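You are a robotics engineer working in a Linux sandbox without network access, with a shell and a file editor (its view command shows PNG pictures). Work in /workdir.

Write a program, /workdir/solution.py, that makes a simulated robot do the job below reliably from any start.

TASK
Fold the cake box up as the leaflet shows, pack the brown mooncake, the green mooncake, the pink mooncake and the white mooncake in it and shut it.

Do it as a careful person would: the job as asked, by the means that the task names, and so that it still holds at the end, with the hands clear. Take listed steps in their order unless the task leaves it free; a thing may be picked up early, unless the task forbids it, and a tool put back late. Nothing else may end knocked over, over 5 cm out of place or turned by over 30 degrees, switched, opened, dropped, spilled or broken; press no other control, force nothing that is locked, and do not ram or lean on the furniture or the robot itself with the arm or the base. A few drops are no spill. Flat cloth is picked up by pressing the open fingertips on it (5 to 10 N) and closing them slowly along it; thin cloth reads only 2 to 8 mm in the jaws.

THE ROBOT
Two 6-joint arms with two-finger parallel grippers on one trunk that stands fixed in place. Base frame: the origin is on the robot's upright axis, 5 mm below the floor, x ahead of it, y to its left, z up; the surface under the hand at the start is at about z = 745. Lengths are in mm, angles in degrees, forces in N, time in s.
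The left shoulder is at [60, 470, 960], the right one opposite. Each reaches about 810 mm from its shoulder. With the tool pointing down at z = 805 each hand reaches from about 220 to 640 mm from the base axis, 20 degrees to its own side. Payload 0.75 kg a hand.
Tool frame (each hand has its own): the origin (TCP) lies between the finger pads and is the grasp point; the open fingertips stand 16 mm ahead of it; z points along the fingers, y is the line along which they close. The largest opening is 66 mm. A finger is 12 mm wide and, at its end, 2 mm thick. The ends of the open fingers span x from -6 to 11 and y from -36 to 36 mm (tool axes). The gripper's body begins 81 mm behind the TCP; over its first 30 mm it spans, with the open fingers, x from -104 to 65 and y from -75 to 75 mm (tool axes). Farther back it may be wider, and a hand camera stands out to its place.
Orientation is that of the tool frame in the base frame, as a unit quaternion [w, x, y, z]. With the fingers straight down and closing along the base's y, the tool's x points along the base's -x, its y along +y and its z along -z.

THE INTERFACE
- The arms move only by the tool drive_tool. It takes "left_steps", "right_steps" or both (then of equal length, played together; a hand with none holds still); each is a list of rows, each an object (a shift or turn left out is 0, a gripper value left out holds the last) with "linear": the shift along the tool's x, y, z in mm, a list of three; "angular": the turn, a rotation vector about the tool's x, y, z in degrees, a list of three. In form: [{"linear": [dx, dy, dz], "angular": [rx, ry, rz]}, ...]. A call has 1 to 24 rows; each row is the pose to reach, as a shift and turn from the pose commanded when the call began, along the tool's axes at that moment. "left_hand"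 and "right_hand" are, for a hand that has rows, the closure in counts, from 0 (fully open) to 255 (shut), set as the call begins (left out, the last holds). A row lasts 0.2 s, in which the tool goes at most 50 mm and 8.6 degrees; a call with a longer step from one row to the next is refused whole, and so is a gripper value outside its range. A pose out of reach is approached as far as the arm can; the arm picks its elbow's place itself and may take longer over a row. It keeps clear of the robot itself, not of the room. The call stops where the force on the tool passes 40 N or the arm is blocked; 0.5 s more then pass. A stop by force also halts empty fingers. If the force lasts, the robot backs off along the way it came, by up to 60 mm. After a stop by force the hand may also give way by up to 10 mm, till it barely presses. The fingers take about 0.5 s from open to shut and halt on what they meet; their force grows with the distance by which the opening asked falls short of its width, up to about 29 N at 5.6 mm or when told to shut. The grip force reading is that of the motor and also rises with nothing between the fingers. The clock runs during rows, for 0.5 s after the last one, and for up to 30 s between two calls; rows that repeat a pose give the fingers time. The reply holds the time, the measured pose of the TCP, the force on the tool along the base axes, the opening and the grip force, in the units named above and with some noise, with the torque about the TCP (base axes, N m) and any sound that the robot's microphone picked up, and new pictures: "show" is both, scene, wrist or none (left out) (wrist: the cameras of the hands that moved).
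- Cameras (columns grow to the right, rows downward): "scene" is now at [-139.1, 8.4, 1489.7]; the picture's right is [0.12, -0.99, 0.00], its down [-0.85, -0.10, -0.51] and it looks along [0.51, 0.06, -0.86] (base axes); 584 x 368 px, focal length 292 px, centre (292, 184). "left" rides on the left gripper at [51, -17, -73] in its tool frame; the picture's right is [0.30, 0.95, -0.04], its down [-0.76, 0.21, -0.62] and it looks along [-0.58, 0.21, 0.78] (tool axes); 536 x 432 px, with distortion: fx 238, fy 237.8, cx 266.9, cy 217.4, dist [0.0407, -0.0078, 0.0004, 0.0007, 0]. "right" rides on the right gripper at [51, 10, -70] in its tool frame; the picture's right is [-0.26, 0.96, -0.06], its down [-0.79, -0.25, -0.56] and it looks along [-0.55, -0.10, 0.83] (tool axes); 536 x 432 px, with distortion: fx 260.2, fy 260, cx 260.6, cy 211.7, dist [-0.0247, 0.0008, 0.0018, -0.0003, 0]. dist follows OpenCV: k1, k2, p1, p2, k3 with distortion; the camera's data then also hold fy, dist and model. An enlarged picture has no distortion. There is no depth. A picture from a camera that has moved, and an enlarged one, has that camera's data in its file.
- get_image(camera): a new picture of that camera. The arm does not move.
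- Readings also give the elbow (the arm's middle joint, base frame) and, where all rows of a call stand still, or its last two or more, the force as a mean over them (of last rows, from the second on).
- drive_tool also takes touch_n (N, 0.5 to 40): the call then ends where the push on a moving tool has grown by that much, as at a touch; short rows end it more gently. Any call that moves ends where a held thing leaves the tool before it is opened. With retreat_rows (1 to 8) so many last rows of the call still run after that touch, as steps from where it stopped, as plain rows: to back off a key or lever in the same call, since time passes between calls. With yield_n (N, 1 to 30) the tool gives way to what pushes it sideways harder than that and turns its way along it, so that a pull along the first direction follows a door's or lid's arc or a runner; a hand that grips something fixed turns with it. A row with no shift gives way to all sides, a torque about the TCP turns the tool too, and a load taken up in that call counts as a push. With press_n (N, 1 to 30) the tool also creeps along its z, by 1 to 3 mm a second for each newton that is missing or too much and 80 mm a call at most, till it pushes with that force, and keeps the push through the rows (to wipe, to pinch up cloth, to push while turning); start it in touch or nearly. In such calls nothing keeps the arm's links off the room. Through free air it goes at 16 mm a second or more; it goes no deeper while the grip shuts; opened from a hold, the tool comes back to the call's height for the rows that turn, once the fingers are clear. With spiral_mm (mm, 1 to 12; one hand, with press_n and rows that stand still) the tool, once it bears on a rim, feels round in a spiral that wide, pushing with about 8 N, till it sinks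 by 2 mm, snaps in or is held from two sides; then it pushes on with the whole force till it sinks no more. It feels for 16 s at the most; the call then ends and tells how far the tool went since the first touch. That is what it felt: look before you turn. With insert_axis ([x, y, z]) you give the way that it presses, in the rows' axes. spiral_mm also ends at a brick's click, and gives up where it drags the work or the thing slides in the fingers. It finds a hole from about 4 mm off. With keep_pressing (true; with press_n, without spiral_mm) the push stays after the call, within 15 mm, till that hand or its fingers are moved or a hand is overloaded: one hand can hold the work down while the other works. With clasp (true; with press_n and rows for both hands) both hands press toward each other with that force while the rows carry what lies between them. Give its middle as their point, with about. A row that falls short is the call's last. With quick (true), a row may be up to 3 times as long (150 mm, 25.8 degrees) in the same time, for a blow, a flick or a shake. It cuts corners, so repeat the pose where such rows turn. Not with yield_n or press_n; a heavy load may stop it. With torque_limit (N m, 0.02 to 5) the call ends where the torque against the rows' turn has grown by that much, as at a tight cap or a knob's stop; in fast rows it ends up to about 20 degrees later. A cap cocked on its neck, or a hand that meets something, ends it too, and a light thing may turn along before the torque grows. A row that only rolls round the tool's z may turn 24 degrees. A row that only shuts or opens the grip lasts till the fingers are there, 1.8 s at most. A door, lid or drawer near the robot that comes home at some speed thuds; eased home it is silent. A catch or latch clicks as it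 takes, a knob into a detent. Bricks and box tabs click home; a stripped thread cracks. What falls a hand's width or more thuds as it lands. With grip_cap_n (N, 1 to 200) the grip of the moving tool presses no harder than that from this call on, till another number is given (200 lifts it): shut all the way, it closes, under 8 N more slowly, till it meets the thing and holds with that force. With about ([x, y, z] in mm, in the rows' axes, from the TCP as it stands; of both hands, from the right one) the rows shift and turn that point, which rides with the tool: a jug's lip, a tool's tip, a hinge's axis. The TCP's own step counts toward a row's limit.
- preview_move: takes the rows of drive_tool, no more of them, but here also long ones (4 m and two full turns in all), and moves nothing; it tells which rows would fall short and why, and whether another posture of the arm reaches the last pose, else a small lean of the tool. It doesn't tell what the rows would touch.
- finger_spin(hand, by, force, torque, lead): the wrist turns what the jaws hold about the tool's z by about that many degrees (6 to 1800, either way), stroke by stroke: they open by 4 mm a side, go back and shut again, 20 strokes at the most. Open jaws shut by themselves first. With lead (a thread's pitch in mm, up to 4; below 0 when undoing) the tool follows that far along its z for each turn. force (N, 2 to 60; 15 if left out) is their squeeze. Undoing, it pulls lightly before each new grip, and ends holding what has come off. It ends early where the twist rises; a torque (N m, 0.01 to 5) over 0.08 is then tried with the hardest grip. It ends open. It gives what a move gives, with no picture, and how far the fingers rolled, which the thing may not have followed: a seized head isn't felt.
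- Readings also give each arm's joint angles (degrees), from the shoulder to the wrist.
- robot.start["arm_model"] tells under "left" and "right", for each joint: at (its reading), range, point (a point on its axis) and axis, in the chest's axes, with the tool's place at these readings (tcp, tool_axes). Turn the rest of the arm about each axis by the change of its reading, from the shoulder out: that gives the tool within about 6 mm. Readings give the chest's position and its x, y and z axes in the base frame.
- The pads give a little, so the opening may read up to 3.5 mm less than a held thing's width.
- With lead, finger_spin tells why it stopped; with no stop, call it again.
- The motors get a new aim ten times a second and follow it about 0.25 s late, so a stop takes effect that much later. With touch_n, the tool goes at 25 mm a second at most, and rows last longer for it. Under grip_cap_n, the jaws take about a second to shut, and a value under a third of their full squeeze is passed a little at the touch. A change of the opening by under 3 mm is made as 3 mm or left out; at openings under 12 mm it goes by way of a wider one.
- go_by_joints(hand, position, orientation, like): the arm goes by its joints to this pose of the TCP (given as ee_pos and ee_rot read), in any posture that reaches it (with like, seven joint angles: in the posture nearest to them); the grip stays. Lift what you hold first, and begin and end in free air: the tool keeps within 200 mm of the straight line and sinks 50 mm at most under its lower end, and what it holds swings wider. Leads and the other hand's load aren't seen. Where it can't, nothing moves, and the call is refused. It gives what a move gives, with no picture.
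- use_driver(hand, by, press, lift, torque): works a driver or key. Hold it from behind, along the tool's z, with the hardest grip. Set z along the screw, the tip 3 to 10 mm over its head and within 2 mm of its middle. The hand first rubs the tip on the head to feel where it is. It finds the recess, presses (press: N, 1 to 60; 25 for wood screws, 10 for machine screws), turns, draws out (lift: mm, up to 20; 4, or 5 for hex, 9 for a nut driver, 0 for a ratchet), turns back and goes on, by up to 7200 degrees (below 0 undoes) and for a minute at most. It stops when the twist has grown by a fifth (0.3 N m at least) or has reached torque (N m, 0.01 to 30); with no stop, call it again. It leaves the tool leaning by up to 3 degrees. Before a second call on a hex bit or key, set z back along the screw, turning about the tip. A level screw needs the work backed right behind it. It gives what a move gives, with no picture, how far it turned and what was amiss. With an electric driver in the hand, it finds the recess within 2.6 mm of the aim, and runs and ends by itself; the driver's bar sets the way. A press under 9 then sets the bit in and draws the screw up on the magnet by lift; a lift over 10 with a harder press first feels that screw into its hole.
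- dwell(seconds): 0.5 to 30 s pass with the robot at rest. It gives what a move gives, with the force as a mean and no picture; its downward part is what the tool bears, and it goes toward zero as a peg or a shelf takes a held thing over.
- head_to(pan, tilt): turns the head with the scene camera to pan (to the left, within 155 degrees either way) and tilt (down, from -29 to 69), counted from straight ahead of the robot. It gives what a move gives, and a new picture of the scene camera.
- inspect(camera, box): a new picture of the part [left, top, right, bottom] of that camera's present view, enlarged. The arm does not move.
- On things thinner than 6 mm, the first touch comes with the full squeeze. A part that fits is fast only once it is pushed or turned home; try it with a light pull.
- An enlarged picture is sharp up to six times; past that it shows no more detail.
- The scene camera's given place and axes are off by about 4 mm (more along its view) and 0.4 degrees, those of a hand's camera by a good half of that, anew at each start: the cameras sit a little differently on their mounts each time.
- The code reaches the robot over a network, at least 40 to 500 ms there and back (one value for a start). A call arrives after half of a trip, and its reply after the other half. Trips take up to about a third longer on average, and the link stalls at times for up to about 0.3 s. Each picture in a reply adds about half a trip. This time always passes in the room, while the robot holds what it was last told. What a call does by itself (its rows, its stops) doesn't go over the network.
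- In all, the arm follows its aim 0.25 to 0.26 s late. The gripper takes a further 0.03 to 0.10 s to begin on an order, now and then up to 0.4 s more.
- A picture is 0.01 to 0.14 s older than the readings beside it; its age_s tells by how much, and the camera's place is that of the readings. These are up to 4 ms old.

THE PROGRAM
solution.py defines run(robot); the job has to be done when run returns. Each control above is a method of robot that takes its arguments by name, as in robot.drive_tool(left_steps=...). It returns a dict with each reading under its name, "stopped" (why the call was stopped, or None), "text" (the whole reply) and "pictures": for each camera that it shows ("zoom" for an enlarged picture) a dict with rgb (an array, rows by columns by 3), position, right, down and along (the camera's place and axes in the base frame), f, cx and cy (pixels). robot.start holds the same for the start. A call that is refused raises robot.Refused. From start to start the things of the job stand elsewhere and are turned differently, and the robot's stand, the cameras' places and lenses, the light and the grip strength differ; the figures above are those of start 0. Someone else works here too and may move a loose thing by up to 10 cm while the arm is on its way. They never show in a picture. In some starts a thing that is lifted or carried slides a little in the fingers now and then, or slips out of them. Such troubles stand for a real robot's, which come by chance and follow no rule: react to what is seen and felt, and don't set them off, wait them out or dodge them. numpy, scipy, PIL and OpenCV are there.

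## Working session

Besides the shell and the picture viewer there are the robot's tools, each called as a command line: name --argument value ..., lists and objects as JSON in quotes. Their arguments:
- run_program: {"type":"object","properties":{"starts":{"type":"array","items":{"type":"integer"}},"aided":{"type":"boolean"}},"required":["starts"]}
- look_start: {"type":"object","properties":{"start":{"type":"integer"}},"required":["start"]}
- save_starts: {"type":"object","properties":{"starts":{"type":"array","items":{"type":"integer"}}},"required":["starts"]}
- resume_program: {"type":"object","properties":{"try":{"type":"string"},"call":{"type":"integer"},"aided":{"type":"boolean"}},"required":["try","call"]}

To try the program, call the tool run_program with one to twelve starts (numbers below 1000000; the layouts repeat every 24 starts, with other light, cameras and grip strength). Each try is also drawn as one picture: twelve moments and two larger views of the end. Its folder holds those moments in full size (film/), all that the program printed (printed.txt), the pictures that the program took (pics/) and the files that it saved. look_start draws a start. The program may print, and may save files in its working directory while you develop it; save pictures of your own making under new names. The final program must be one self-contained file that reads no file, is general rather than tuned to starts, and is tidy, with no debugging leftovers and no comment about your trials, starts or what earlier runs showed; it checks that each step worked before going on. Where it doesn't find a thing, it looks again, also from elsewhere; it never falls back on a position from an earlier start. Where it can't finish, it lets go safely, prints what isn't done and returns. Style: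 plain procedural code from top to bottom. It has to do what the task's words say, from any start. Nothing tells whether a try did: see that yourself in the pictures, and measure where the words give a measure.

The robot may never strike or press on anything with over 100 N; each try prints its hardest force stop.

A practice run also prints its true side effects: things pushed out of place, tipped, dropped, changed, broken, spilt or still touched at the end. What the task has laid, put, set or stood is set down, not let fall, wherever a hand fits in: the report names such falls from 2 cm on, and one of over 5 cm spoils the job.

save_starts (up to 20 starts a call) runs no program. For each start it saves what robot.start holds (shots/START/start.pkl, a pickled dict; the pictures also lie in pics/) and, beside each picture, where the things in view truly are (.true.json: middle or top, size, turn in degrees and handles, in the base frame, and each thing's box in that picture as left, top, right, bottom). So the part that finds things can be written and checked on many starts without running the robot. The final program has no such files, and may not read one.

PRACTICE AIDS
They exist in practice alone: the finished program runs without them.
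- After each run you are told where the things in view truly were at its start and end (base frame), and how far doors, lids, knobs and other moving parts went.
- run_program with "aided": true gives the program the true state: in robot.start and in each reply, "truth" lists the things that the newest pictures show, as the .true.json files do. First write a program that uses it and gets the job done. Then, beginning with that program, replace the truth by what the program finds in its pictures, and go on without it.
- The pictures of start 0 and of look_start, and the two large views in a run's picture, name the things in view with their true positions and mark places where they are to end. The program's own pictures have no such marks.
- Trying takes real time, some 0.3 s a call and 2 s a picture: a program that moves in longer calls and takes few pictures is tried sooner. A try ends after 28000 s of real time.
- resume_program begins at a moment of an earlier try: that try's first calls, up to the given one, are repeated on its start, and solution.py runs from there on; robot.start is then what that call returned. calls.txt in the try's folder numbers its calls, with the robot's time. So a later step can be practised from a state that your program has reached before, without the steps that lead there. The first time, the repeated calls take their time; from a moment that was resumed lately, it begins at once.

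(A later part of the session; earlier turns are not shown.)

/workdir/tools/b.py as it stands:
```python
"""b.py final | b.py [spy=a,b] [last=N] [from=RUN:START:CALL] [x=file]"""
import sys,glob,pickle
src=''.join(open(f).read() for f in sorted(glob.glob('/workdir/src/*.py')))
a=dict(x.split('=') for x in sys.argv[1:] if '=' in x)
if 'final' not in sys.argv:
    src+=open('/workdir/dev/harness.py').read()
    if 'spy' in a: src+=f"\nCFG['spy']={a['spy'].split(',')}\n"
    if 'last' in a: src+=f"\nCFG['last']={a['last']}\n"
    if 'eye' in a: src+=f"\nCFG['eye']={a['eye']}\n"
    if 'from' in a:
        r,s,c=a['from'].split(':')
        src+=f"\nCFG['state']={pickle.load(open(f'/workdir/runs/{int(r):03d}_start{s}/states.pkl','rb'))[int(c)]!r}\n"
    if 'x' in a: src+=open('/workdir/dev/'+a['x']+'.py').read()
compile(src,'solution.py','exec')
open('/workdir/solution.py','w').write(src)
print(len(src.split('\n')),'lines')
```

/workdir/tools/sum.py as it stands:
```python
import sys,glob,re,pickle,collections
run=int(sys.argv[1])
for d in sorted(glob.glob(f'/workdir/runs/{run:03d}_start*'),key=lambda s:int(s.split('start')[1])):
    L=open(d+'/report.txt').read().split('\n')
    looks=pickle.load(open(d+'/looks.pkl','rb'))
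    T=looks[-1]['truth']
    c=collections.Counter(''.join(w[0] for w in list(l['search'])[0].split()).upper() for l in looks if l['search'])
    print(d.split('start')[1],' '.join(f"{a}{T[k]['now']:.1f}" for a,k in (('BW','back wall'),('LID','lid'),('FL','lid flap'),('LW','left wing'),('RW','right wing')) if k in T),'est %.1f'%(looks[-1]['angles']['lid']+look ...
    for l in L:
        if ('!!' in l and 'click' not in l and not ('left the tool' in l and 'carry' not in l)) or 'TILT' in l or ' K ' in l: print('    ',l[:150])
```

```bash
cd /workdir && python3 tools/sum.py 77; grep -E '== step| S ' runs/077_start1016/report.txt | sed -E 's/\([-0-9,]+\)//g' | cut -c1-110; python3 - <<'E'
import itertools,difflib
def seq(r):
    L=[l.split() for l in open(f'runs/{r}/calls.txt') if l[0].isdigit()]
    out=[]
    for k,g in itertools.groupby(L,key=lambda l:l[3]):
        g=list(g);out.append((k[0]+str(len(g)) if k!='dwell' else 'w',int(g[0][0])))
    return out
a,b=seq('075_start1016'),seq('077_start1016')
sm=difflib.SequenceMatcher(None,[x[0] for x in a],[x[0] for x in b],autojunk=False)
for op,i,j,k,l in sm.get_opcodes():
    if op!='equal': print(a[min(i,len(a)-1)][1],' '.join(x[0] for x in a[i:j])[:200],'  <>  ',b[min(k,len(b)-1)][1],' '.join(x[0] for x in b[k:l])[:100])
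E
```

```text
1016 BW88.4 LID92.7 FL87.2 LW87.9 RW91.3 est 183.7 LS2 RS2 LFE1 RFE1 LBE1 RBE1 WT2 LW2 RW4 LF1 BW4 S 15 maxm 0.04
     35 K 704 0.56@446,135 0.46@312,213 0.31@390,43
     38 K 704 0.56@446,135 0.46@312,213 0.31@389,42
     53 K 704 0.56@446,135 0.46@312,213 0.31@389,42
35 S brown 446,135 green 390,43 pink 513,1 white 312,213
38 S brown 446,135 green 390,43 pink 513,1 white 312,213
53 S brown 446,135 green 390,43 pink 528,-152 white 312,213
68 S brown 446,135 pink 528,-152 green 541,-65 white 312,213
83 S brown 602,-120 pink 528,-152 green 541,-65 white 312,213
99 S brown 602,-120 pink 528,-152 green 541,-65 white 563,1
177 == step 1 t390 real 413
304 == step 2 t628 real 732
308 S brown 602,-120 pink 528,-152 green 541,-66 white 563,-2
405 == step 3 t851 real 1050
408 S brown 602,-120 pink 528,-152 green 541,-66 white 563,-2
502 == step 4 t1035 real 1319
505 S brown 602,-120 pink 528,-152 green 541,-66 white 563,-2
703 == step 5 t1397 real 1807
729 == step 6 t1463 real 1904
732 S brown 602,-120 pink 528,-152 green 541,-66 white 563,-2
747 S brown 418,11 pink 528,-152 green 541,-66 white 563,-2
762 S brown 418,11 pink 528,-152 green 351,12 white 563,-2
777 S brown 418,11 green 351,12 pink 417,-47 white 563,-2
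792 S brown 418,11 green 351,12 white 510,-150 pink 417,-47
807 S brown 418,11 green 351,12 pink 417,-47 white 350,-44
807 == step 7 t1625 real 2071
840 == step 8 t1705 real 2200
84 d11 g1 i3 d11   <>   84 d12
163 i1 d14 g1 d2 g1   <>   149 
211 d37   <>   178 d38 g1 d1
274 d36 g1 d1   <>   244 d34
314 d22   <>   280 d23
489 d23 g1 d1 g1 d9 g1 d2 g1 d2 g1 i1 d22   <>   456 d21
583 d36   <>   506 d26
620 d1   <>   533 i1 d23 g1 i1 d13 g1 i1 d27 g1 i1 d23
647 d13 g1 i1 d44   <>   652 d37
708 g1 i1 d22 g1 i1 d42   <>   691 
833 d4   <>   748 d11
871 d8   <>   793 d11
880 i5 d8   <>   805 i3 d9 i1 d17
894 i4 d8   <>   836 d2
907 i4   <>   839 w i1
```

```bash
cd /workdir && python3 tools/b.py final && cp solution.py dev/final_078.py && awk 'length>120' solution.py | wc -l; grep -nE "open\(|pickle|truth|say\(" solution.py; python3 -m pyflakes solution.py 2>/dev/null
```

```text
1754 lines
0
```

run_program --starts '[2401,2403,2404,2405,2406,2407,2409,2410,2411,2416,2419,2422]'

```text
start 2401: the program ran to its end; ended at 1573 s after 824 calls; force stops 0; side effects: none; picture: runs/078_start2401/film.png
truly, at the start (base frame, mm): cake box middle [415.0, 168.0, 746.0], turned -52.0 degrees; brown mooncake middle [429.0, -67.0, 757.0], turned 45.0 degrees; cake box inside top [416.0, 169.0, 748.0], turned -52.0 degrees; green mooncake middle [331.0, -234.0, 757.0], turned -106.0 degrees; pink mooncake middle [303.0, -58.0, 757.0], turned -11.0 degrees; white mooncake middle [554.0, -1.0, 757.0], turned 128.0 degrees; cake box left side middle [346.0, 257.0, 746.0], turned to -0.0 degrees (shut 90.0, open 0.0); cake box front wall middle [334.0, 105.0, 746.0], turned to -0.0 degrees (shut 90.0, open 0.0); cake box left front ear middle [265.0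, 194.0, 746.0], turned to -0.0 degrees (shut 90.0, open 0.0); cake box wall top middle [311.0, 88.0, 746.0], turned to -0.0 degrees (shut 90.0, open 0.0); cake box back wall middle [496.0, 231.0, 746.0], turned to -0.0 degrees (shut 90.0, open 0.0); cake box left back ear middle [427.0, 319.0, 746.0], turned to 0.0 degrees (shut 90.0, open 0.0); cake box inner wall middle [289.0, 70.0, 746.0], turned to -0.0 degrees (shut 90.0, open 0.0); cake box right side middle [484.0, 79.0, 746.0], turned to -0.0 degrees (shut 90.0, open 0.0); cake box right front ear middle [402.0, 17.0, 746.0], turned to -0.0 degrees (shut 90.0, open 0.0); cake box right back ear middle [564.0, 142.0, 746.0], turned to 0.0 degrees (shut 90.0, open 0.0)
truly, at the end (base frame, mm): cake box middle [380.0, -33.0, 746.0], turned -4.0 degrees
truly, parts that move: cake box left side turns from 90 (shut) to 0 (open) degrees: -0 at the start, -0 to 142.1 on the way, 88.9 at the end; cake box front wall turns from 90 (shut) to 0 (open) degrees: -0 at the start, -3 to 91.1 on the way, 89.5 at the end; cake box left front ear turns from 90 (shut) to 0 (open) degrees: -0 at the start, -16.3 to 147.8 on the way, 89.6 at the end; cake box wall top turns from 90 (shut) to 0 (open) degrees: -0 at the start, -0.1 to 83.6 on the way, 80.6 at the end; cake box back wall turns from 90 (shut) to 0 (open) degrees: -0 at the start, -1.9 to 90.5 on the way, 88.3 at the end; cake box left back ear turns from 90 (shut) to 0 (open) degrees: 0 at the start, -16.3 to 147.9 on the way, 89.8 at the end; cake box inner wall turns from 90 (shut) to 0 (open) degrees: -0 at the start, -0 to 123.8 on the way, 98.5 at the end; cake box right side turns from 90 (shut) to 0 (open) degrees: -0 at the start, -0 to 141.4 on the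 way, 89.4 at the end
The box is folded, packed and shut.

start 2403: the program ran to its end; ended at 1646 s after 801 calls; force stops 0; side effects: none; picture: runs/078_start2403/film.png
truly, at the start (base frame, mm): cake box middle [385.0, 264.0, 747.0], turned 44.0 degrees; brown mooncake middle [541.0, -91.0, 758.0], turned -8.0 degrees; cake box inside top [384.0, 265.0, 749.0], turned 44.0 degrees; green mooncake middle [366.0, -144.0, 758.0], turned 115.0 degrees; pink mooncake middle [420.0, -7.0, 758.0], turned -58.0 degrees; white mooncake middle [510.0, -311.0, 758.0], turned -84.0 degrees; cake box left front ear middle [375.0, 112.0, 747.0], turned to -0.0 degrees (shut 90.0, open 0.0); cake box left side middle [304.0, 186.0, 747.0], turned to 0.0 degrees (shut 90.0, open 0.0); cake box left back ear middle [233.0, 260.0, 747.0], turned to 0.0 degrees (shut 90.0, open 0.0); cake box front wall middle [455.0, 190.0, 747.0], turned to -0.0 degrees (shut 90.0, open 0.0); cake box wall top middle [475.0, 169.0, 747.0], turned to -0.0 degrees (shut 90.0, open 0.0); cake box inner wall middle [495.0, 148.0, 747.0], turned to -0.0 degrees (shut 90.0, open 0.0); cake box back wall middle [314.0, 338.0, 747.0], turned to -0.0 degrees (shut 90.0, open 0.0); cake box left lid wing middle [171.0, 340.0, 747.0], turned to 0.0 degrees (shut 90.0, open 0.0); cake box right side middle [466.0, 341.0, 747.0], turned to -0.0 degrees (shut 90.0, open 0.0); cake box right front ear middle [536.0, 267.0, 747.0], turned to -0.0 degrees (shut 90.0, open 0.0)
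truly, at the end (base frame, mm): cake box middle [377.0, -30.0, 747.0], turned -3.0 degrees
truly, parts that move: cake box left front ear turns from 90 (shut) to 0 (open) degrees: -0 at the start, -19.1 to 147.8 on the way, 89.6 at the end; cake box left side turns from 90 (shut) to 0 (open) degrees: 0 at the start, 0 to 143.2 on the way, 88.9 at the end; cake box left back ear turns from 90 (shut) to 0 (open) degrees: 0 at the start, -19.1 to 148.6 on the way, 89.6 at the end; cake box front wall turns from 90 (shut) to 0 (open) degrees: -0 at the start, -3.1 to 91.6 on the way, 89.5 at the end; cake box wall top turns from 90 (shut) to 0 (open) degrees: -0 at the start, -0.1 to 82.3 on the way, 80.3 at the end; cake box inner wall turns from 90 (shut) to 0 (open) degrees: -0 at the start, -0 to 126.3 on the way, 98.8 at the end; cake box back wall turns from 90 (shut) to 0 (open) degrees: -0 at the start, -1.9 to 90.5 on the way, 87.6 at the end; cake box left lid wing turns from 90 (shut) to 0 (open) degrees: 0 at the start, 0 to 155.9 on the way, 89.9 at the end
The box is folded, packed and shut.

start 2404: the program ran to its end; ended at 1746 s after 838 calls; force stops 0; side effects: none; picture: runs/078_start2404/film.png
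truly, at the start (base frame, mm): cake box middle [496.0, 279.0, 735.0], turned 14.0 degrees; brown mooncake middle [583.0, -253.0, 745.0], turned -13.0 degrees; cake box inside top [495.0, 281.0, 736.0], turned 14.0 degrees; green mooncake middle [481.0, 5.0, 745.0], turned 24.0 degrees; pink mooncake middle [360.0, -32.0, 745.0], turned -58.0 degrees; white mooncake middle [425.0, -121.0, 745.0], turned -47.0 degrees; cake box left front ear middle [412.0, 153.0, 735.0], turned to -0.0 degrees (shut 90.0, open 0.0); cake box left side middle [387.0, 252.0, 735.0], turned to -0.0 degrees (shut 90.0, open 0.0); cake box front wall middle [521.0, 180.0, 735.0], turned to -0.0 degrees (shut 90.0, open 0.0); cake box wall top middle [528.0, 152.0, 735.0], turned to -0.0 degrees (shut 90.0, open 0.0); cake box inner wall middle [535.0, 124.0, 735.0], turned to -0.0 degrees (shut 90.0, open 0.0); cake box left back ear middle [362.0, 351.0, 735.0], turned to 0.0 degrees (shut 90.0, open 0.0); cake box back wall middle [471.0, 378.0, 735.0], turned to -0.0 degrees (shut 90.0, open 0.0); cake box right front ear middle [629.0, 207.0, 735.0], turned to -0.0 degrees (shut 90.0, open 0.0); cake box right side middle [605.0, 307.0, 735.0], turned to -0.0 degrees (shut 90.0, open 0.0); cake box left lid wing middle [348.0, 451.0, 735.0], turned to 0.0 degrees (shut 90.0, open 0.0)
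truly, at the end (base frame, mm): cake box middle [377.0, -28.0, 735.0], turned -3.0 degrees
truly, parts that move: cake box left front ear turns from 90 (shut) to 0 (open) degrees: -0 at the start, -40.1 to 147.8 on the way, 89.6 at the end; cake box left side turns from 90 (shut) to 0 (open) degrees: -0 at the start, -0 to 149.8 on the way, 89.2 at the end; cake box front wall turns from 90 (shut) to 0 (open) degrees: -0 at the start, -1.8 to 92 on the way, 89.4 at the end; cake box wall top turns from 90 (shut) to 0 (open) degrees: -0 at the start, -0.1 to 89.9 on the way, 88.3 at the end; cake box inner wall turns from 90 (shut) to 0 (open) degrees: -0 at the start, -0 to 112.5 on the way, 90.9 at the end; cake box left back ear turns from 90 (shut) to 0 (open) degrees: 0 at the start, -40.1 to 148.8 on the way, 89.5 at the end; cake box back wall turns from 90 (shut) to 0 (open) degrees: -0 at the start, -2.1 to 90.5 on the way, 87.8 at the end; cake box right front ear turns from 90 (shut) to 0 (open) degrees: -0 at the start, -16.7 to 146.9 on the way, 89.6 at the end
The box is folded, packed and shut.

start 2405: the program ran to its end; ended at 1637 s after 845 calls; force stops 0; side effects: none; picture: runs/078_start2405/film.png
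truly, at the start (base frame, mm): cake box middle [491.0, 219.0, 748.0], turned 15.0 degrees; brown mooncake middle [327.0, -81.0, 759.0], turned 70.0 degrees; cake box inside top [490.0, 221.0, 749.0], turned 15.0 degrees; green mooncake middle [458.0, -127.0, 759.0], turned 52.0 degrees; pink mooncake middle [326.0, -142.0, 759.0], turned 121.0 degrees; white mooncake middle [308.0, 86.0, 759.0], turned -141.0 degrees; cake box left front ear middle [410.0, 91.0, 748.0], turned to -0.0 degrees (shut 90.0, open 0.0); cake box left side middle [383.0, 190.0, 748.0], turned to -0.0 degrees (shut 90.0, open 0.0); cake box inner wall middle [533.0, 66.0, 748.0], turned to -0.0 degrees (shut 90.0, open 0.0); cake box left back ear middle [356.0, 288.0, 748.0], turned to 0.0 degrees (shut 90.0, open 0.0); cake box wall top middle [525.0, 93.0, 748.0], turned to -0.0 degrees (shut 90.0, open 0.0); cake box front wall middle [518.0, 121.0, 748.0], turned to -0.0 degrees (shut 90.0, open 0.0); cake box back wall middle [464.0, 318.0, 748.0], turned to -0.0 degrees (shut 90.0, open 0.0); cake box left lid wing middle [340.0, 388.0, 748.0], turned to 0.0 degrees (shut 90.0, open 0.0); cake box lid middle [439.0, 412.0, 748.0], turned to 0.0 degrees (shut 90.0, open 0.0); cake box right side middle [599.0, 249.0, 748.0], turned to -0.0 degrees (shut 90.0, open 0.0)
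truly, at the end (base frame, mm): cake box middle [382.0, -29.0, 748.0], turned -7.0 degrees
truly, parts that move: cake box left front ear turns from 90 (shut) to 0 (open) degrees: -0 at the start, -42.9 to 148.2 on the way, 89.6 at the end; cake box left side turns from 90 (shut) to 0 (open) degrees: -0 at the start, -0 to 150.5 on the way, 89.1 at the end; cake box inner wall turns from 90 (shut) to 0 (open) degrees: -0 at the start, -0 to 124.5 on the way, 92.3 at the end; cake box left back ear turns from 90 (shut) to 0 (open) degrees: 0 at the start, -42.9 to 148.2 on the way, 89.5 at the end; cake box wall top turns from 90 (shut) to 0 (open) degrees: -0 at the start, -0.1 to 87.7 on the way, 86.9 at the end; cake box front wall turns from 90 (shut) to 0 (open) degrees: -0 at the start, -1.8 to 92.6 on the way, 89.4 at the end; cake box back wall turns from 90 (shut) to 0 (open) degrees: -0 at the start, -1.5 to 90.5 on the way, 88.1 at the end; cake box left lid wing turns from 90 (shut) to 0 (open) degrees: 0 at the start, 0 to 151.9 on the way, 87.9 at the end
The box is folded, packed and shut.

start 2406: the program ran to its end; ended at 707 s after 342 calls; force stops 0; side effects: none; picture: runs/078_start2406/film.png
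truly, at the start (base frame, mm): cake box middle [398.0, 308.0, 741.0], turned 46.0 degrees; brown mooncake middle [321.0, -23.0, 753.0], turned -119.0 degrees; cake box inside top [397.0, 310.0, 742.0], turned 46.0 degrees; green mooncake middle [479.0, -309.0, 753.0], turned 41.0 degrees; pink mooncake middle [409.0, -289.0, 753.0], turned -88.0 degrees; white mooncake middle [467.0, -64.0, 753.0], turned 174.0 degrees; cake box left front ear middle [396.0, 157.0, 741.0], turned to -0.0 degrees (shut 90.0, open 0.0); cake box left side middle [321.0, 227.0, 741.0], turned to 0.0 degrees (shut 90.0, open 0.0); cake box front wall middle [473.0, 238.0, 741.0], turned to -0.0 degrees (shut 90.0, open 0.0); cake box wall top middle [494.0, 218.0, 741.0], turned to -0.0 degrees (shut 90.0, open 0.0); cake box inner wall middle [514.0, 198.0, 741.0], turned to -0.0 degrees (shut 90.0, open 0.0); cake box left back ear middle [248.0, 297.0, 741.0], turned to 0.0 degrees (shut 90.0, open 0.0); cake box right front ear middle [550.0, 319.0, 741.0], turned to -0.0 degrees (shut 90.0, open 0.0); cake box back wall middle [324.0, 379.0, 741.0], turned to -0.0 degrees (shut 90.0, open 0.0); cake box right side middle [476.0, 390.0, 741.0], turned to -0.0 degrees (shut 90.0, open 0.0); cake box right back ear middle [402.0, 460.0, 741.0], turned to 0.0 degrees (shut 90.0, open 0.0)
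truly, at the end (base frame, mm): cake box middle [411.0, 165.0, 741.0], turned 3.0 degrees; brown mooncake middle [527.0, -154.0, 753.0], turned -134.0 degrees; cake box inside top [411.0, 167.0, 742.0], turned 3.0 degrees; green mooncake middle [479.0, -309.0, 753.0], turned 41.0 degrees; pink mooncake middle [504.0, -236.0, 753.0], turned -27.0 degrees; white mooncake middle [556.0, -344.0, 753.0], turned 134.0 degrees; cake box lid flap middle [397.0, 456.0, 741.0], turned to 0.1 degrees (shut 90.0, open 0.0); cake box left lid wing middle [300.0, 362.0, 741.0], turned to 0.1 degrees (shut 90.0, open 0.0); cake box lid middle [401.0, 364.0, 741.0], turned to -0.0 degrees (shut 90.0, open 0.0); cake box right lid wing middle [502.0, 372.0, 741.0], turned to 0.1 degrees (shut 90.0, open 0.0); cake box left back ear middle [294.0, 261.0, 741.0], turned to 0.1 degrees (shut 90.0, open 0.0); cake box back wall middle [406.0, 267.0, 741.0], turned to 0.0 degrees (shut 90.0, open 0.0); cake box right back ear middle [518.0, 272.0, 741.0], turned to 0.0 degrees (shut 90.0, open 0.0)
truly, parts that move: cake box left front ear turns from 90 (shut) to 0 (open) degrees: -0 at the start, -0 to -0 on the way, 0 at the end; cake box left side turns from 90 (shut) to 0 (open) degrees: 0 at the start, 0 to 0 on the way, 0 at the end; cake box front wall turns from 90 (shut) to 0 (open) degrees: -0 at the start, -0 to -0 on the way, 0 at the end; cake box wall top turns from 90 (shut) to 0 (open) degrees: -0 at the start, -0.1 to -0 on the way, -0 at the end; cake box inner wall turns from 90 (shut) to 0 (open) degrees: -0 at the start, -0 to 0.1 on the way, 0 at the end; cake box left back ear turns from 90 (shut) to 0 (open) degrees: 0 at the start, 0 to 0.1 on the way, 0.1 at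 the end; cake box right front ear turns from 90 (shut) to 0 (open) degrees: -0 at the start, -0 to -0 on the way, 0 at the end; cake box back wall turns from 90 (shut) to 0 (open) degrees: -0 at the start, -0 to -0 on the way, 0 at the end
Stopped: the box doesn't slide to its place. Not done: laying out the blank, folding up the sides, turning in the ears, rolling the front wall, folding up the lid's wings and flap, raising the back wall, packing the mooncakes, shutting the lid.

start 2407: the program ran to its end; ended at 2087 s after 1116 calls; force stops 0; side effects: none; picture: runs/078_start2407/film.png
truly, at the start (base frame, mm): cake box middle [493.0, 294.0, 745.0], turned 28.0 degrees; brown mooncake middle [417.0, -125.0, 755.0], turned 61.0 degrees; cake box inside top [492.0, 295.0, 746.0], turned 28.0 degrees; green mooncake middle [530.0, -41.0, 755.0], turned 18.0 degrees; pink mooncake middle [342.0, -7.0, 755.0], turned 8.0 degrees; white mooncake middle [416.0, 55.0, 755.0], turned 8.0 degrees; cake box left back ear middle [347.0, 332.0, 745.0], turned to 0.0 degrees (shut 90.0, open 0.0); cake box left side middle [394.0, 242.0, 745.0], turned to -0.0 degrees (shut 90.0, open 0.0); cake box back wall middle [446.0, 385.0, 745.0], turned to -0.0 degrees (shut 90.0, open 0.0); cake box left lid wing middle [310.0, 426.0, 745.0], turned to 0.0 degrees (shut 90.0, open 0.0); cake box lid middle [401.0, 470.0, 745.0], turned to 0.0 degrees (shut 90.0, open 0.0); cake box left front ear middle [441.0, 151.0, 745.0], turned to -0.0 degrees (shut 90.0, open 0.0); cake box front wall middle [541.0, 203.0, 745.0], turned to -0.0 degrees (shut 90.0, open 0.0); cake box right back ear middle [545.0, 436.0, 745.0], turned to 0.0 degrees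 (shut 90.0, open 0.0); cake box right side middle [593.0, 346.0, 745.0], turned to -0.0 degrees (shut 90.0, open 0.0); cake box wall top middle [554.0, 178.0, 745.0], turned to -0.0 degrees (shut 90.0, open 0.0)
truly, at the end (base frame, mm): cake box middle [379.0, -30.0, 745.0], turned -4.0 degrees; cake box inside top [379.0, -28.0, 746.0], turned -4.0 degrees
truly, parts that move: cake box left back ear turns from 90 (shut) to 0 (open) degrees: 0 at the start, -26.1 to 148.9 on the way, 89.9 at the end; cake box left side turns from 90 (shut) to 0 (open) degrees: -0 at the start, -0 to 145.9 on the way, 88.9 at the end; cake box back wall turns from 90 (shut) to 0 (open) degrees: -0 at the start, -2.3 to 90.5 on the way, 87.7 at the end; cake box left lid wing turns from 90 (shut) to 0 (open) degrees: 0 at the start, 0 to 153.2 on the way, 87.9 at the end; cake box lid turns from 90 (shut) to 0 (open) degrees: 0 at the start, -0.5 to 93.3 on the way, 93.3 at the end; cake box left front ear turns from 90 (shut) to 0 (open) degrees: -0 at the start, -26.1 to 147.2 on the way, 89.6 at the end; cake box front wall turns from 90 (shut) to 0 (open) degrees: -0 at the start, -1.2 to 92.3 on the way, 89.5 at the end; cake box right back ear turns from 90 (shut) to 0 (open) degrees: 0 at the start, -27.9 to 149 on the way, 89.9 at the end
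The box is folded, packed and shut.

start 2409: the program ran to its end; ended at 1576 s after 804 calls; force stops 0; side effects: none; picture: runs/078_start2409/film.png
truly, at the start (base frame, mm): cake box middle [428.0, 171.0, 737.0], turned 41.0 degrees; brown mooncake middle [642.0, -82.0, 748.0], turned 98.0 degrees; cake box inside top [427.0, 172.0, 739.0], turned 41.0 degrees; green mooncake middle [296.0, -74.0, 748.0], turned 47.0 degrees; pink mooncake middle [396.0, -180.0, 748.0], turned 100.0 degrees; white mooncake middle [465.0, -273.0, 748.0], turned -97.0 degrees; cake box left side middle [344.0, 97.0, 737.0], turned to 0.0 degrees (shut 90.0, open 0.0); cake box left front ear middle [412.0, 20.0, 737.0], turned to -0.0 degrees (shut 90.0, open 0.0); cake box left back ear middle [277.0, 173.0, 737.0], turned to 0.0 degrees (shut 90.0, open 0.0); cake box front wall middle [496.0, 94.0, 737.0], turned to -0.0 degrees (shut 90.0, open 0.0); cake box back wall middle [360.0, 248.0, 737.0], turned to -0.0 degrees (shut 90.0, open 0.0); cake box wall top middle [515.0, 73.0, 737.0], turned to -0.0 degrees (shut 90.0, open 0.0); cake box inner wall middle [534.0, 52.0, 737.0], turned to -0.0 degrees (shut 90.0, open 0.0); cake box left lid wing middle [218.0, 256.0, 737.0], turned to 0.0 degrees (shut 90.0, open 0.0); cake box right side middle [512.0, 245.0, 737.0], turned to -0.0 degrees (shut 90.0, open 0.0); cake box lid middle [296.0, 320.0, 737.0], turned to -0.0 degrees (shut 90.0, open 0.0)
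truly, at the end (base frame, mm): cake box middle [338.0, -19.0, 737.0], turned 0.0 degrees; brown mooncake middle [694.0, -28.0, 748.0], turned 99.0 degrees; cake box inside top [338.0, -17.0, 739.0], turned 0.0 degrees; green mooncake middle [372.0, 19.0, 751.0], turned 97.0 degrees; pink mooncake middle [306.0, 17.0, 751.0], turned 179.0 degrees; white mooncake middle [372.0, -42.0, 751.0], turned -3.0 degrees; cake box lid flap middle [339.0, 211.0, 874.0], turned to 59.2 degrees (shut 90.0, open 0.0); cake box lid middle [339.0, 156.0, 811.0], turned to -0.6 degrees (shut 90.0, open 0.0); cake box left lid wing middle [256.0, 147.0, 828.0], turned to 88.2 degrees (shut 90.0, open 0.0)
truly, parts that move: cake box left side turns from 90 (shut) to 0 (open) degrees: 0 at the start, 0 to 143.6 on the way, 89 at the end; cake box left front ear turns from 90 (shut) to 0 (open) degrees: -0 at the start, -20.1 to 148 on the way, 89.6 at the end; cake box left back ear turns from 90 (shut) to 0 (open) degrees: 0 at the start, -20.1 to 148.1 on the way, 84.7 at the end; cake box front wall turns from 90 (shut) to 0 (open) degrees: -0 at the start, -2.5 to 92.7 on the way, 89.6 at the end; cake box back wall turns from 90 (shut) to 0 (open) degrees: -0 at the start, -2.3 to 90.5 on the way, 37.1 at the end; cake box wall top turns from 90 (shut) to 0 (open) degrees: -0 at the start, -0.3 to 85.4 on the way, 78.5 at the end; cake box inner wall turns from 90 (shut) to 0 (open) degrees: -0 at the start, -0 to 120.5 on the way, 100.6 at the end; cake box left lid wing turns from 90 (shut) to 0 (open) degrees: 0 at the start, 0 to 152.8 on the way, 88.2 at the end
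Stopped: the brown mooncake doesn't get in. Not done: packing the mooncakes, shutting the lid.

start 2410: the program ran to its end; ended at 1579 s after 798 calls; force stops 0; side effects: none; picture: runs/078_start2410/film.png
truly, at the start (base frame, mm): cake box middle [355.0, 234.0, 743.0], turned 9.0 degrees; brown mooncake middle [397.0, -174.0, 755.0], turned 36.0 degrees; cake box inside top [354.0, 236.0, 744.0], turned 9.0 degrees; green mooncake middle [455.0, -38.0, 755.0], turned 93.0 degrees; pink mooncake middle [501.0, 11.0, 755.0], turned -102.0 degrees; white mooncake middle [336.0, 18.0, 755.0], turned 82.0 degrees; cake box right back ear middle [449.0, 352.0, 743.0], turned to 0.0 degrees (shut 90.0, open 0.0); cake box back wall middle [339.0, 335.0, 743.0], turned to 0.0 degrees (shut 90.0, open 0.0); cake box right lid wing middle [423.0, 450.0, 743.0], turned to 0.0 degrees (shut 90.0, open 0.0); cake box right side middle [465.0, 251.0, 743.0], turned to -0.0 degrees (shut 90.0, open 0.0); cake box lid middle [324.0, 431.0, 743.0], turned to 0.0 degrees (shut 90.0, open 0.0); cake box inner wall middle [379.0, 76.0, 743.0], turned to -0.0 degrees (shut 90.0, open 0.0); cake box wall top middle [375.0, 104.0, 743.0], turned to -0.0 degrees (shut 90.0, open 0.0); cake box left back ear middle [228.0, 317.0, 743.0], turned to 0.0 degrees (shut 90.0, open 0.0); cake box lid flap middle [309.0, 522.0, 743.0], turned to 0.0 degrees (shut 90.0, open 0.0); cake box right front ear middle [481.0, 150.0, 743.0], turned to -0.0 degrees (shut 90.0, open 0.0)
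truly, at the end (base frame, mm): cake box middle [375.0, -31.0, 743.0], turned -4.0 degrees
truly, parts that move: cake box right back ear turns from 90 (shut) to 0 (open) degrees: 0 at the start, -19.3 to 149.7 on the way, 89.5 at the end; cake box back wall turns from 90 (shut) to 0 (open) degrees: 0 at the start, -1.7 to 90.5 on the way, 88.2 at the end; cake box right lid wing turns from 90 (shut) to 0 (open) degrees: 0 at the start, 0 to 150.7 on the way, 87.9 at the end; cake box right side turns from 90 (shut) to 0 (open) degrees: -0 at the start, -0 to 143.6 on the way, 89.4 at the end; cake box lid turns from 90 (shut) to 0 (open) degrees: 0 at the start, 0 to 92.9 on the way, 92.9 at the end; cake box inner wall turns from 90 (shut) to 0 (open) degrees: -0 at the start, -0 to 128.7 on the way, 97.4 at the end; cake box wall top turns from 90 (shut) to 0 (open) degrees: -0 at the start, -0.2 to 84.5 on the way, 81.7 at the end; cake box left back ear turns from 90 (shut) to 0 (open) degrees: 0 at the start, -20.3 to 148.7 on the way, 89.5 at the end
The box is folded, packed and shut.

start 2411: the program ran to its end; ended at 2124 s after 1017 calls; force stops 0; side effects: none; picture: runs/078_start2411/film.png
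truly, at the start (base frame, mm): cake box middle [486.0, 288.0, 735.0], turned -32.0 degrees; brown mooncake middle [423.0, -79.0, 747.0], turned -118.0 degrees; cake box inside top [487.0, 289.0, 736.0], turned -32.0 degrees; green mooncake middle [290.0, -183.0, 747.0], turned -1.0 degrees; pink mooncake middle [583.0, -70.0, 747.0], turned 150.0 degrees; white mooncake middle [529.0, 21.0, 747.0], turned -173.0 degrees; cake box left front ear middle [336.0, 260.0, 735.0], turned to -0.0 degrees (shut 90.0, open 0.0); cake box wall top middle [416.0, 176.0, 735.0], turned to -0.0 degrees (shut 90.0, open 0.0); cake box front wall middle [431.0, 201.0, 735.0], turned to -0.0 degrees (shut 90.0, open 0.0); cake box inner wall middle [401.0, 152.0, 735.0], turned to -0.0 degrees (shut 90.0, open 0.0); cake box left side middle [391.0, 347.0, 735.0], turned to -0.0 degrees (shut 90.0, open 0.0); cake box right front ear middle [526.0, 141.0, 735.0], turned to -0.0 degrees (shut 90.0, open 0.0); cake box left back ear middle [445.0, 433.0, 735.0], turned to 0.0 degrees (shut 90.0, open 0.0); cake box right side middle [581.0, 228.0, 735.0], turned to -0.0 degrees (shut 90.0, open 0.0); cake box back wall middle [540.0, 374.0, 735.0], turned to -0.0 degrees (shut 90.0, open 0.0); cake box right back ear middle [635.0, 314.0, 735.0], turned to 0.0 degrees (shut 90.0, open 0.0)
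truly, at the end (base frame, mm): cake box middle [420.0, -85.0, 735.0], turned 21.0 degrees
truly, parts that move: cake box left front ear turns from 90 (shut) to 0 (open) degrees: -0 at the start, -20.4 to 147.6 on the way, 89.6 at the end; cake box wall top turns from 90 (shut) to 0 (open) degrees: -0 at the start, -0.1 to 85.3 on the way, 81.5 at the end; cake box front wall turns from 90 (shut) to 0 (open) degrees: -0 at the start, -3.8 to 92 on the way, 89.5 at the end; cake box inner wall turns from 90 (shut) to 0 (open) degrees: -0 at the start, -0 to 123.8 on the way, 97.6 at the end; cake box left side turns from 90 (shut) to 0 (open) degrees: -0 at the start, -0 to 143.7 on the way, 88.9 at the end; cake box right front ear turns from 90 (shut) to 0 (open) degrees: -0 at the start, -12.4 to 147.8 on the way, 89.6 at the end; cake box left back ear turns from 90 (shut) to 0 (open) degrees: 0 at the start, -20.4 to 167.7 on the way, 89.4 at the end; cake box right side turns from 90 (shut) to 0 (open) degrees: -0 at the start, -0 to 140.6 on the way, 88.9 at the end
Stopped: the lid doesn't stay shut. Not done: shutting the lid.

start 2416: the program ran to its end; ended at 1464 s after 777 calls; force stops 0; side effects: none; picture: runs/078_start2416/film.png
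truly, at the start (base frame, mm): cake box middle [520.0, 250.0, 743.0], turned -6.0 degrees; brown mooncake middle [391.0, 28.0, 754.0], turned 17.0 degrees; cake box inside top [520.0, 252.0, 744.0], turned -6.0 degrees; green mooncake middle [555.0, 14.0, 754.0], turned -73.0 degrees; pink mooncake middle [322.0, 15.0, 754.0], turned 86.0 degrees; white mooncake middle [368.0, -155.0, 754.0], turned 78.0 degrees; cake box left side middle [409.0, 263.0, 743.0], turned to -0.0 degrees (shut 90.0, open 0.0); cake box left back ear middle [420.0, 364.0, 743.0], turned to 0.0 degrees (shut 90.0, open 0.0); cake box back wall middle [532.0, 352.0, 743.0], turned to -0.0 degrees (shut 90.0, open 0.0); cake box left front ear middle [398.0, 161.0, 743.0], turned to -0.0 degrees (shut 90.0, open 0.0); cake box left lid wing middle [442.0, 463.0, 743.0], turned to 0.0 degrees (shut 90.0, open 0.0); cake box front wall middle [509.0, 148.0, 743.0], turned to -0.0 degrees (shut 90.0, open 0.0); cake box inner wall middle [502.0, 91.0, 743.0], turned to -0.0 degrees (shut 90.0, open 0.0); cake box lid middle [543.0, 448.0, 743.0], turned to 0.0 degrees (shut 90.0, open 0.0); cake box wall top middle [506.0, 120.0, 743.0], turned to -0.0 degrees (shut 90.0, open 0.0); cake box right side middle [632.0, 237.0, 743.0], turned to -0.0 degrees (shut 90.0, open 0.0)
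truly, at the end (base frame, mm): cake box middle [376.0, -32.0, 743.0], turned -4.0 degrees
truly, parts that move: cake box left side turns from 90 (shut) to 0 (open) degrees: -0 at the start, -0 to 141.9 on the way, 89.1 at the end; cake box left back ear turns from 90 (shut) to 0 (open) degrees: 0 at the start, -15.6 to 148 on the way, 90.3 at the end; cake box back wall turns from 90 (shut) to 0 (open) degrees: -0 at the start, -1.8 to 90.5 on the way, 88.1 at the end; cake box left front ear turns from 90 (shut) to 0 (open) degrees: -0 at the start, -15.7 to 147.9 on the way, 89.6 at the end; cake box left lid wing turns from 90 (shut) to 0 (open) degrees: 0 at the start, 0 to 152.2 on the way, 87.9 at the end; cake box front wall turns from 90 (shut) to 0 (open) degrees: -0 at the start, -2.8 to 91.6 on the way, 89.4 at the end; cake box inner wall turns from 90 (shut) to 0 (open) degrees: -0 at the start, -0 to 120.6 on the way, 93.7 at the end; cake box lid turns from 90 (shut) to 0 (open) degrees: 0 at the start, -0.6 to 93.1 on the way, 93.1 at the end
The box is folded, packed and shut.

start 2419: the program ran to its end; ended at 1743 s after 818 calls; force stops 0; side effects: none; picture: runs/078_start2419/film.png
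truly, at the start (base frame, mm): cake box middle [444.0, 140.0, 735.0], turned -22.0 degrees; brown mooncake middle [321.0, -91.0, 747.0], turned 128.0 degrees; cake box inside top [445.0, 141.0, 736.0], turned -22.0 degrees; green mooncake middle [432.0, -260.0, 747.0], turned 152.0 degrees; pink mooncake middle [500.0, -95.0, 747.0], turned -105.0 degrees; white mooncake middle [281.0, -142.0, 747.0], turned -46.0 degrees; cake box left front ear middle [302.0, 87.0, 735.0], turned to -0.0 degrees (shut 90.0, open 0.0); cake box left side middle [341.0, 182.0, 735.0], turned to -0.0 degrees (shut 90.0, open 0.0); cake box inner wall middle [384.0, -8.0, 735.0], turned to -0.0 degrees (shut 90.0, open 0.0); cake box front wall middle [406.0, 45.0, 735.0], turned to -0.0 degrees (shut 90.0, open 0.0); cake box wall top middle [395.0, 18.0, 735.0], turned to -0.0 degrees (shut 90.0, open 0.0); cake box left back ear middle [380.0, 276.0, 735.0], turned to 0.0 degrees (shut 90.0, open 0.0); cake box right front ear middle [509.0, 2.0, 735.0], turned to -0.0 degrees (shut 90.0, open 0.0); cake box back wall middle [483.0, 234.0, 735.0], turned to -0.0 degrees (shut 90.0, open 0.0); cake box right side middle [548.0, 97.0, 735.0], turned to -0.0 degrees (shut 90.0, open 0.0); cake box left lid wing middle [428.0, 365.0, 735.0], turned to 0.0 degrees (shut 90.0, open 0.0)
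truly, at the end (base frame, mm): cake box middle [379.0, -27.0, 735.0], turned -3.0 degrees
truly, parts that move: cake box left front ear turns from 90 (shut) to 0 (open) degrees: -0 at the start, -19.8 to 147.9 on the way, 89.6 at the end; cake box left side turns from 90 (shut) to 0 (open) degrees: -0 at the start, -0 to 143.3 on the way, 89.7 at the end; cake box inner wall turns from 90 (shut) to 0 (open) degrees: -0 at the start, -0 to 138.1 on the way, 95.5 at the end; cake box front wall turns from 90 (shut) to 0 (open) degrees: -0 at the start, -0.9 to 90.6 on the way, 89.5 at the end; cake box wall top turns from 90 (shut) to 0 (open) degrees: -0 at the start, -0.1 to 87.2 on the way, 83.7 at the end; cake box left back ear turns from 90 (shut) to 0 (open) degrees: 0 at the start, -19.8 to 148.5 on the way, 89.5 at the end; cake box right front ear turns from 90 (shut) to 0 (open) degrees: -0 at the start, -21.1 to 147.5 on the way, 89.6 at the end; cake box back wall turns from 90 (shut) to 0 (open) degrees: -0 at the start, -2.2 to 90.5 on the way, 87.6 at the end
The box is folded, packed and shut.

start 2422: the program ran to its end; ended at 1633 s after 790 calls; force stops 0; side effects: none; picture: runs/078_start2422/film.png
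truly, at the start (base frame, mm): cake box middle [484.0, 246.0, 749.0], turned 2.0 degrees; brown mooncake middle [537.0, -91.0, 761.0], turned 34.0 degrees; cake box inside top [484.0, 248.0, 751.0], turned 2.0 degrees; green mooncake middle [400.0, -31.0, 761.0], turned 15.0 degrees; pink mooncake middle [460.0, 22.0, 761.0], turned -170.0 degrees; white mooncake middle [417.0, -115.0, 761.0], turned -117.0 degrees; cake box left front ear middle [375.0, 141.0, 749.0], turned to -0.0 degrees (shut 90.0, open 0.0); cake box left side middle [372.0, 243.0, 749.0], turned to -0.0 degrees (shut 90.0, open 0.0); cake box front wall middle [487.0, 144.0, 749.0], turned to -0.0 degrees (shut 90.0, open 0.0); cake box wall top middle [488.0, 115.0, 749.0], turned to -0.0 degrees (shut 90.0, open 0.0); cake box inner wall middle [489.0, 87.0, 749.0], turned to -0.0 degrees (shut 90.0, open 0.0); cake box left back ear middle [370.0, 345.0, 749.0], turned to 0.0 degrees (shut 90.0, open 0.0); cake box back wall middle [481.0, 348.0, 749.0], turned to -0.0 degrees (shut 90.0, open 0.0); cake box right front ear middle [599.0, 147.0, 749.0], turned to -0.0 degrees (shut 90.0, open 0.0); cake box left lid wing middle [377.0, 446.0, 749.0], turned to 0.0 degrees (shut 90.0, open 0.0); cake box right side middle [596.0, 249.0, 749.0], turned to -0.0 degrees (shut 90.0, open 0.0)
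truly, at the end (base frame, mm): cake box middle [415.0, -36.0, 749.0], turned -4.0 degrees
truly, parts that move: cake box left front ear turns from 90 (shut) to 0 (open) degrees: -0 at the start, -21.3 to 147.6 on the way, 89.6 at the end; cake box left side turns from 90 (shut) to 0 (open) degrees: -0 at the start, -0 to 143.9 on the way, 88.9 at the end; cake box front wall turns from 90 (shut) to 0 (open) degrees: -0 at the start, -2.2 to 91.8 on the way, 89.5 at the end; cake box wall top turns from 90 (shut) to 0 (open) degrees: -0 at the start, -0.1 to 83.9 on the way, 81.3 at the end; cake box inner wall turns from 90 (shut) to 0 (open) degrees: -0 at the start, -0 to 124.1 on the way, 97.8 at the end; cake box left back ear turns from 90 (shut) to 0 (open) degrees: 0 at the start, -21.3 to 148.1 on the way, 89.5 at the end; cake box back wall turns from 90 (shut) to 0 (open) degrees: -0 at the start, -3 to 90.5 on the way, 88 at the end; cake box right front ear turns from 90 (shut) to 0 (open) degrees: -0 at the start, -17.1 to 147.2 on the way, 89.6 at the end
The box is folded, packed and shut.
```

```bash
cd /workdir && sed -n 1,150p src/f_fold.py; python3 - <<'E'
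import itertools
L=[l.split() for l in open('runs/078_start2406/calls.txt') if l[0].isdigit()]
print(' '.join(f"{k[0]}{len(g)}"+(f"@{g[0][0]}" if k=='inspect' else '') for k,g in ((k,list(g)) for k,g in itertools.groupby(L,key=lambda l:l[3]))))
E
ls runs/078_start2406/pics/*.png | xargs -n1 basename | tr '\n' ' ' | sed 's/.png//g; s/_zoom/z/g'
```

```text
# ---------------------------------------------------------------- placing the box

def pin_pose(hand, x, y, tilt, roll=0):
    """The shut fingertips resting on a flat part of the card."""
    R = tool(facing(hand, (x, y, 0)), tilt, roll)
    return pose(R, [x, y, np.abs(R[2, :2]) @ (6, 2) - 1])


def pin(hand, T, press=14):
    """Holds the card down with the fingertips."""
    rise(hand)
    swing(hand, shift(90 * Z) @ T, gap=0)
    move(hand, shift(6 * Z) @ T, mm=20)
    move(hand, T, mm=2, press=2)
    move(hand, T, press=press)


def plan_stations():
    """Chooses where the box is to lie: with its far side within the left hand's reach, and midway between the arms."""
    x = max(385, *(table_edge(450, y, -X)[0] + 105 for y in (0, 300)))
    y = max(-20, table_edge(x, 150, -Y)[1] + 180)
    z = S["box"][2, 3]
    S["stations"] = {"left": level(max(x, 400), 170 + 1.8 * max(x - 400, 0), z, 0),
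                     "middle": level(x, y, z, 0), "near": level(x - 45, y, z, 0)}


def slide_box(holds, D):
    """Slides the box under the fingertips by a motion in its own frame."""
    for hand, T in holds.items():
        pin(hand, T, 4)
    ways = {hand: [pose(T[:3, :3], at(between(np.eye(4), D, u), T[:3, 3])) for u in np.linspace(0, 1, 6)[1:]]
            for hand, T in holds.items()}
    forces = {hand: 2 * unit((ways[hand][-1] - T)[:3, 3]) - 5 * Z for hand, T in holds.items()}
    move_both(ways, None, forces, mm=10)
    move_both({hand: [here(hand)] for hand in holds})
    note_box(S["box"] @ D)
    for hand in holds:
        rise(hand)


def drag_box(D):
    """Takes the box by its finished front wall and slides it by a motion in its own frame."""
    T = wall_grip(2, 30, 0, 11)
    swing("right", shift(60 * Z) @ T, gap=24)
    move("right", T, mm=15)
    move("right", gap=0, grip_cap_n=15, rest=3)
    move("right", *(between(np.eye(4), D, u) @ T for u in (.25, .5, .75, 1)), mm=8, deg=3)
    move("right", gap=24, rest=2)
    note_box(S["box"] @ D)
    rise("right")


def two_holds(D):
    """Where both hands can press on flat card all through a motion of the box, or None."""
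    spots = [(0, -10)] if S["angles"]["inner wall"] else [(0, -160), (-60, -160), (60, -160)]
    for (x, y), tilt in product(spots, (0, 15, 28)):
        T = pin_pose("right", x, y, tilt)
        ends = T, pose(T[:3, :3], at(D, T[:3, 3]))
        if all(reachable("right", U) and inside(S["table"], at(S["box"], U[:3, 3])) > 10 for U in ends):
            return {"left": pin_pose("left", 0, 225, 0), "right": T}
    return None


def move_box(station, within=(10, 4)):
    """Brings the box to a station: by its front wall, else under both hands, else trailing behind the left one."""
    for _ in range(6):
        D = inv(S["box"]) @ S["stations"][station]
        D[2, 3] = 0
        pull = at(D, 55 * Y) - 55 * Y
        if np.all(apart(np.eye(4), D) < within):
            return
        if S["angles"]["front wall"] > 85:
            attempt(["right"], drag_box, D)
        elif two_holds(D):
            attempt(HANDS, slide_box, two_holds(D), D)
        elif np.linalg.norm(pull) > 10 or station == "middle":
            hold = pin_pose("left", *(55 * Y + (35, 60, 0) * unit(pull))[:2], 15)
            attempt(HANDS, slide_box, {"left": hold}, shift(pull))
        else:
            return
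        park(*HANDS)
        look()
    raise RuntimeError("the box doesn't slide to its place")


def keep_at(station):
    """Brings the box back if it has slid away from its station."""
    if np.any(apart(S["box"], S["stations"][station]) > (28, 14)):
        clear_lane(station)
        move_box(station)


def lay_out():
    """Finds the work, calibrates arms and cameras on the flat blank, and brings that within reach of both hands."""
    find_blank()
    if not any(calibrate(45) for _ in range(3)):
        raise RuntimeError("the hands' cameras don't make out the blank")
    survey()
    plan_stations()
    clear_lane("left", "middle")
    move_box("left")
    calibrate(15)


# ---------------------------------------------------------------- folding

def straddling(hand, name):
    """Poses with one fingertip on the card inside a crease and the other beyond it, rolled about the crease."""
    crease, out = PANELS[name]["crease"] * (1, 1, 0), PANELS[name]["out"]
    R = astride(hand, crease, out)

    def place(roll, inset, gap, z=-1):
        M = rot(np.cross(out, Z), roll)
        return pose(M @ R, crease - inset * out + (z + 1.7 * sin(max(roll, 0))) * Z + M @ out * gap / 2)
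    return place


def firmness(hand, name):
    """The share of a press that is needed at this crease; near the shoulder, the joints' friction does the rest."""
    return np.clip(span(hand, at(S["box"], PANELS[name]["crease"])) / 520, .75, 1)


def land(hand, place, roll, inset, gap, margin, press):
    rise(hand)
    swing(hand, place(roll, inset - margin, gap, 80), gap=gap, grip_cap_n=200)
    move(hand, place(roll, inset - margin, gap, 20), place(roll, inset, gap, 5), mm=20)
    move(hand, place(roll, inset, gap), mm=2, press=1)
    move(hand, place(roll, inset, gap), press=press)


def lift_panel(hand, name, width):
    """Catches a lying panel's edge with the outer finger and rolls the hand, so that the crease gives."""
    place, flat, wide = straddling(hand, name), S["angles"][name] < 10, min(66, width + 10)
    firm = firmness(hand, name)
    land(hand, place, -2.2 * flat, 6, wide, 0 if flat else 2, (16 if flat else 12) * firm)
    for _ in range(5):
        gap = opening(hand)
        while gap > 0 and opening(hand) < gap + 3:
            gap = max(gap - 9, 0)
            move(hand, place(-2.2 * flat, 6, gap + 4), gap=gap, press=(16 if flat else 12) * firm, grip_cap_n=10)
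        gap = opening(hand)
        tops = [a for a in range(26, 43 if gap > 12 else 36) if readings_for(hand, place(a, 6, gap))[1] < 67.5]
        top = max(tops, default=25)
        way = [place(a, 6, gap) for a in (-1, 0, 1.5, *np.linspace(3.5, top, 7))]
        move(hand, *way, gap=gap - 14, press=(16 if flat else 14) * firm, deg=3.3, rest=7)
        given, gap, flat = opening(hand) < max(gap - 11, 12), opening(hand), False
        move(hand, place(top, 6, gap + 8), gap=gap + 5, press=2)
        move(hand, place(top, 6, min(wide, gap + 16)), gap=min(wide, gap + 12), press=2)
g2 h1 i1@4 d12 g1 d12 g1 i7@31 d11 g1 i3@50 d11 g1 i3@65 d11 g1 i3@80 d9 g1 i1@93 d9 g1 i1@104 d14 g1 d2 g1 i1@123 g1 i1@125 d14 g1 d2 g1 i1@144 g1 i1@146 d14 g1 d2 g1 i1@165 g1 i1@167 d14 g1 d2 g1 i3@186 h1 i1@190 d13 g1 d11 g1 i7@217 d14 g1 d2 g1 i2@242 d14 g1 d2 g1 i2@262 d14 g1 d2 g1 i2@282 d14 g1 d2 g1 i2@302 d14 g1 d2 g1 i2@322 d14 g1 d2 g1 i1@342
000_left 000_right 000_scene 003_scene 004z 005_left 007_left 008_left 009_left 011_left 012_left 014_left 015_left 017_left 018_left 019_left 023_right 025_right 026_right 027_right 029_right 030_right 031_right 033_right 034_right 035_right 037_right 041z 042z 044z 045z 046z 047z 049z 052_right 066z 067z 068z 071_right 084z 085z 086z 089_right 102z 103z 104z 117z 129z 151z 152_scene 153z 174z 175_scene 176z 197z 198_scene 199z 219z 220z 221z 222_scene 223z 224_left 225_left 226_left 227_left 228_left 229_left 230_left 232_left 233_left 234_left 235_left 239_right 241_right 242_right 243_right 244_right 245_right 246_right 247_right 248_right 250_right 253z 254z 255z 256z 257z 258z 259z 280z 281z 301z 302z 322z 323z 343z 344z 364z 365z 385z 
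```

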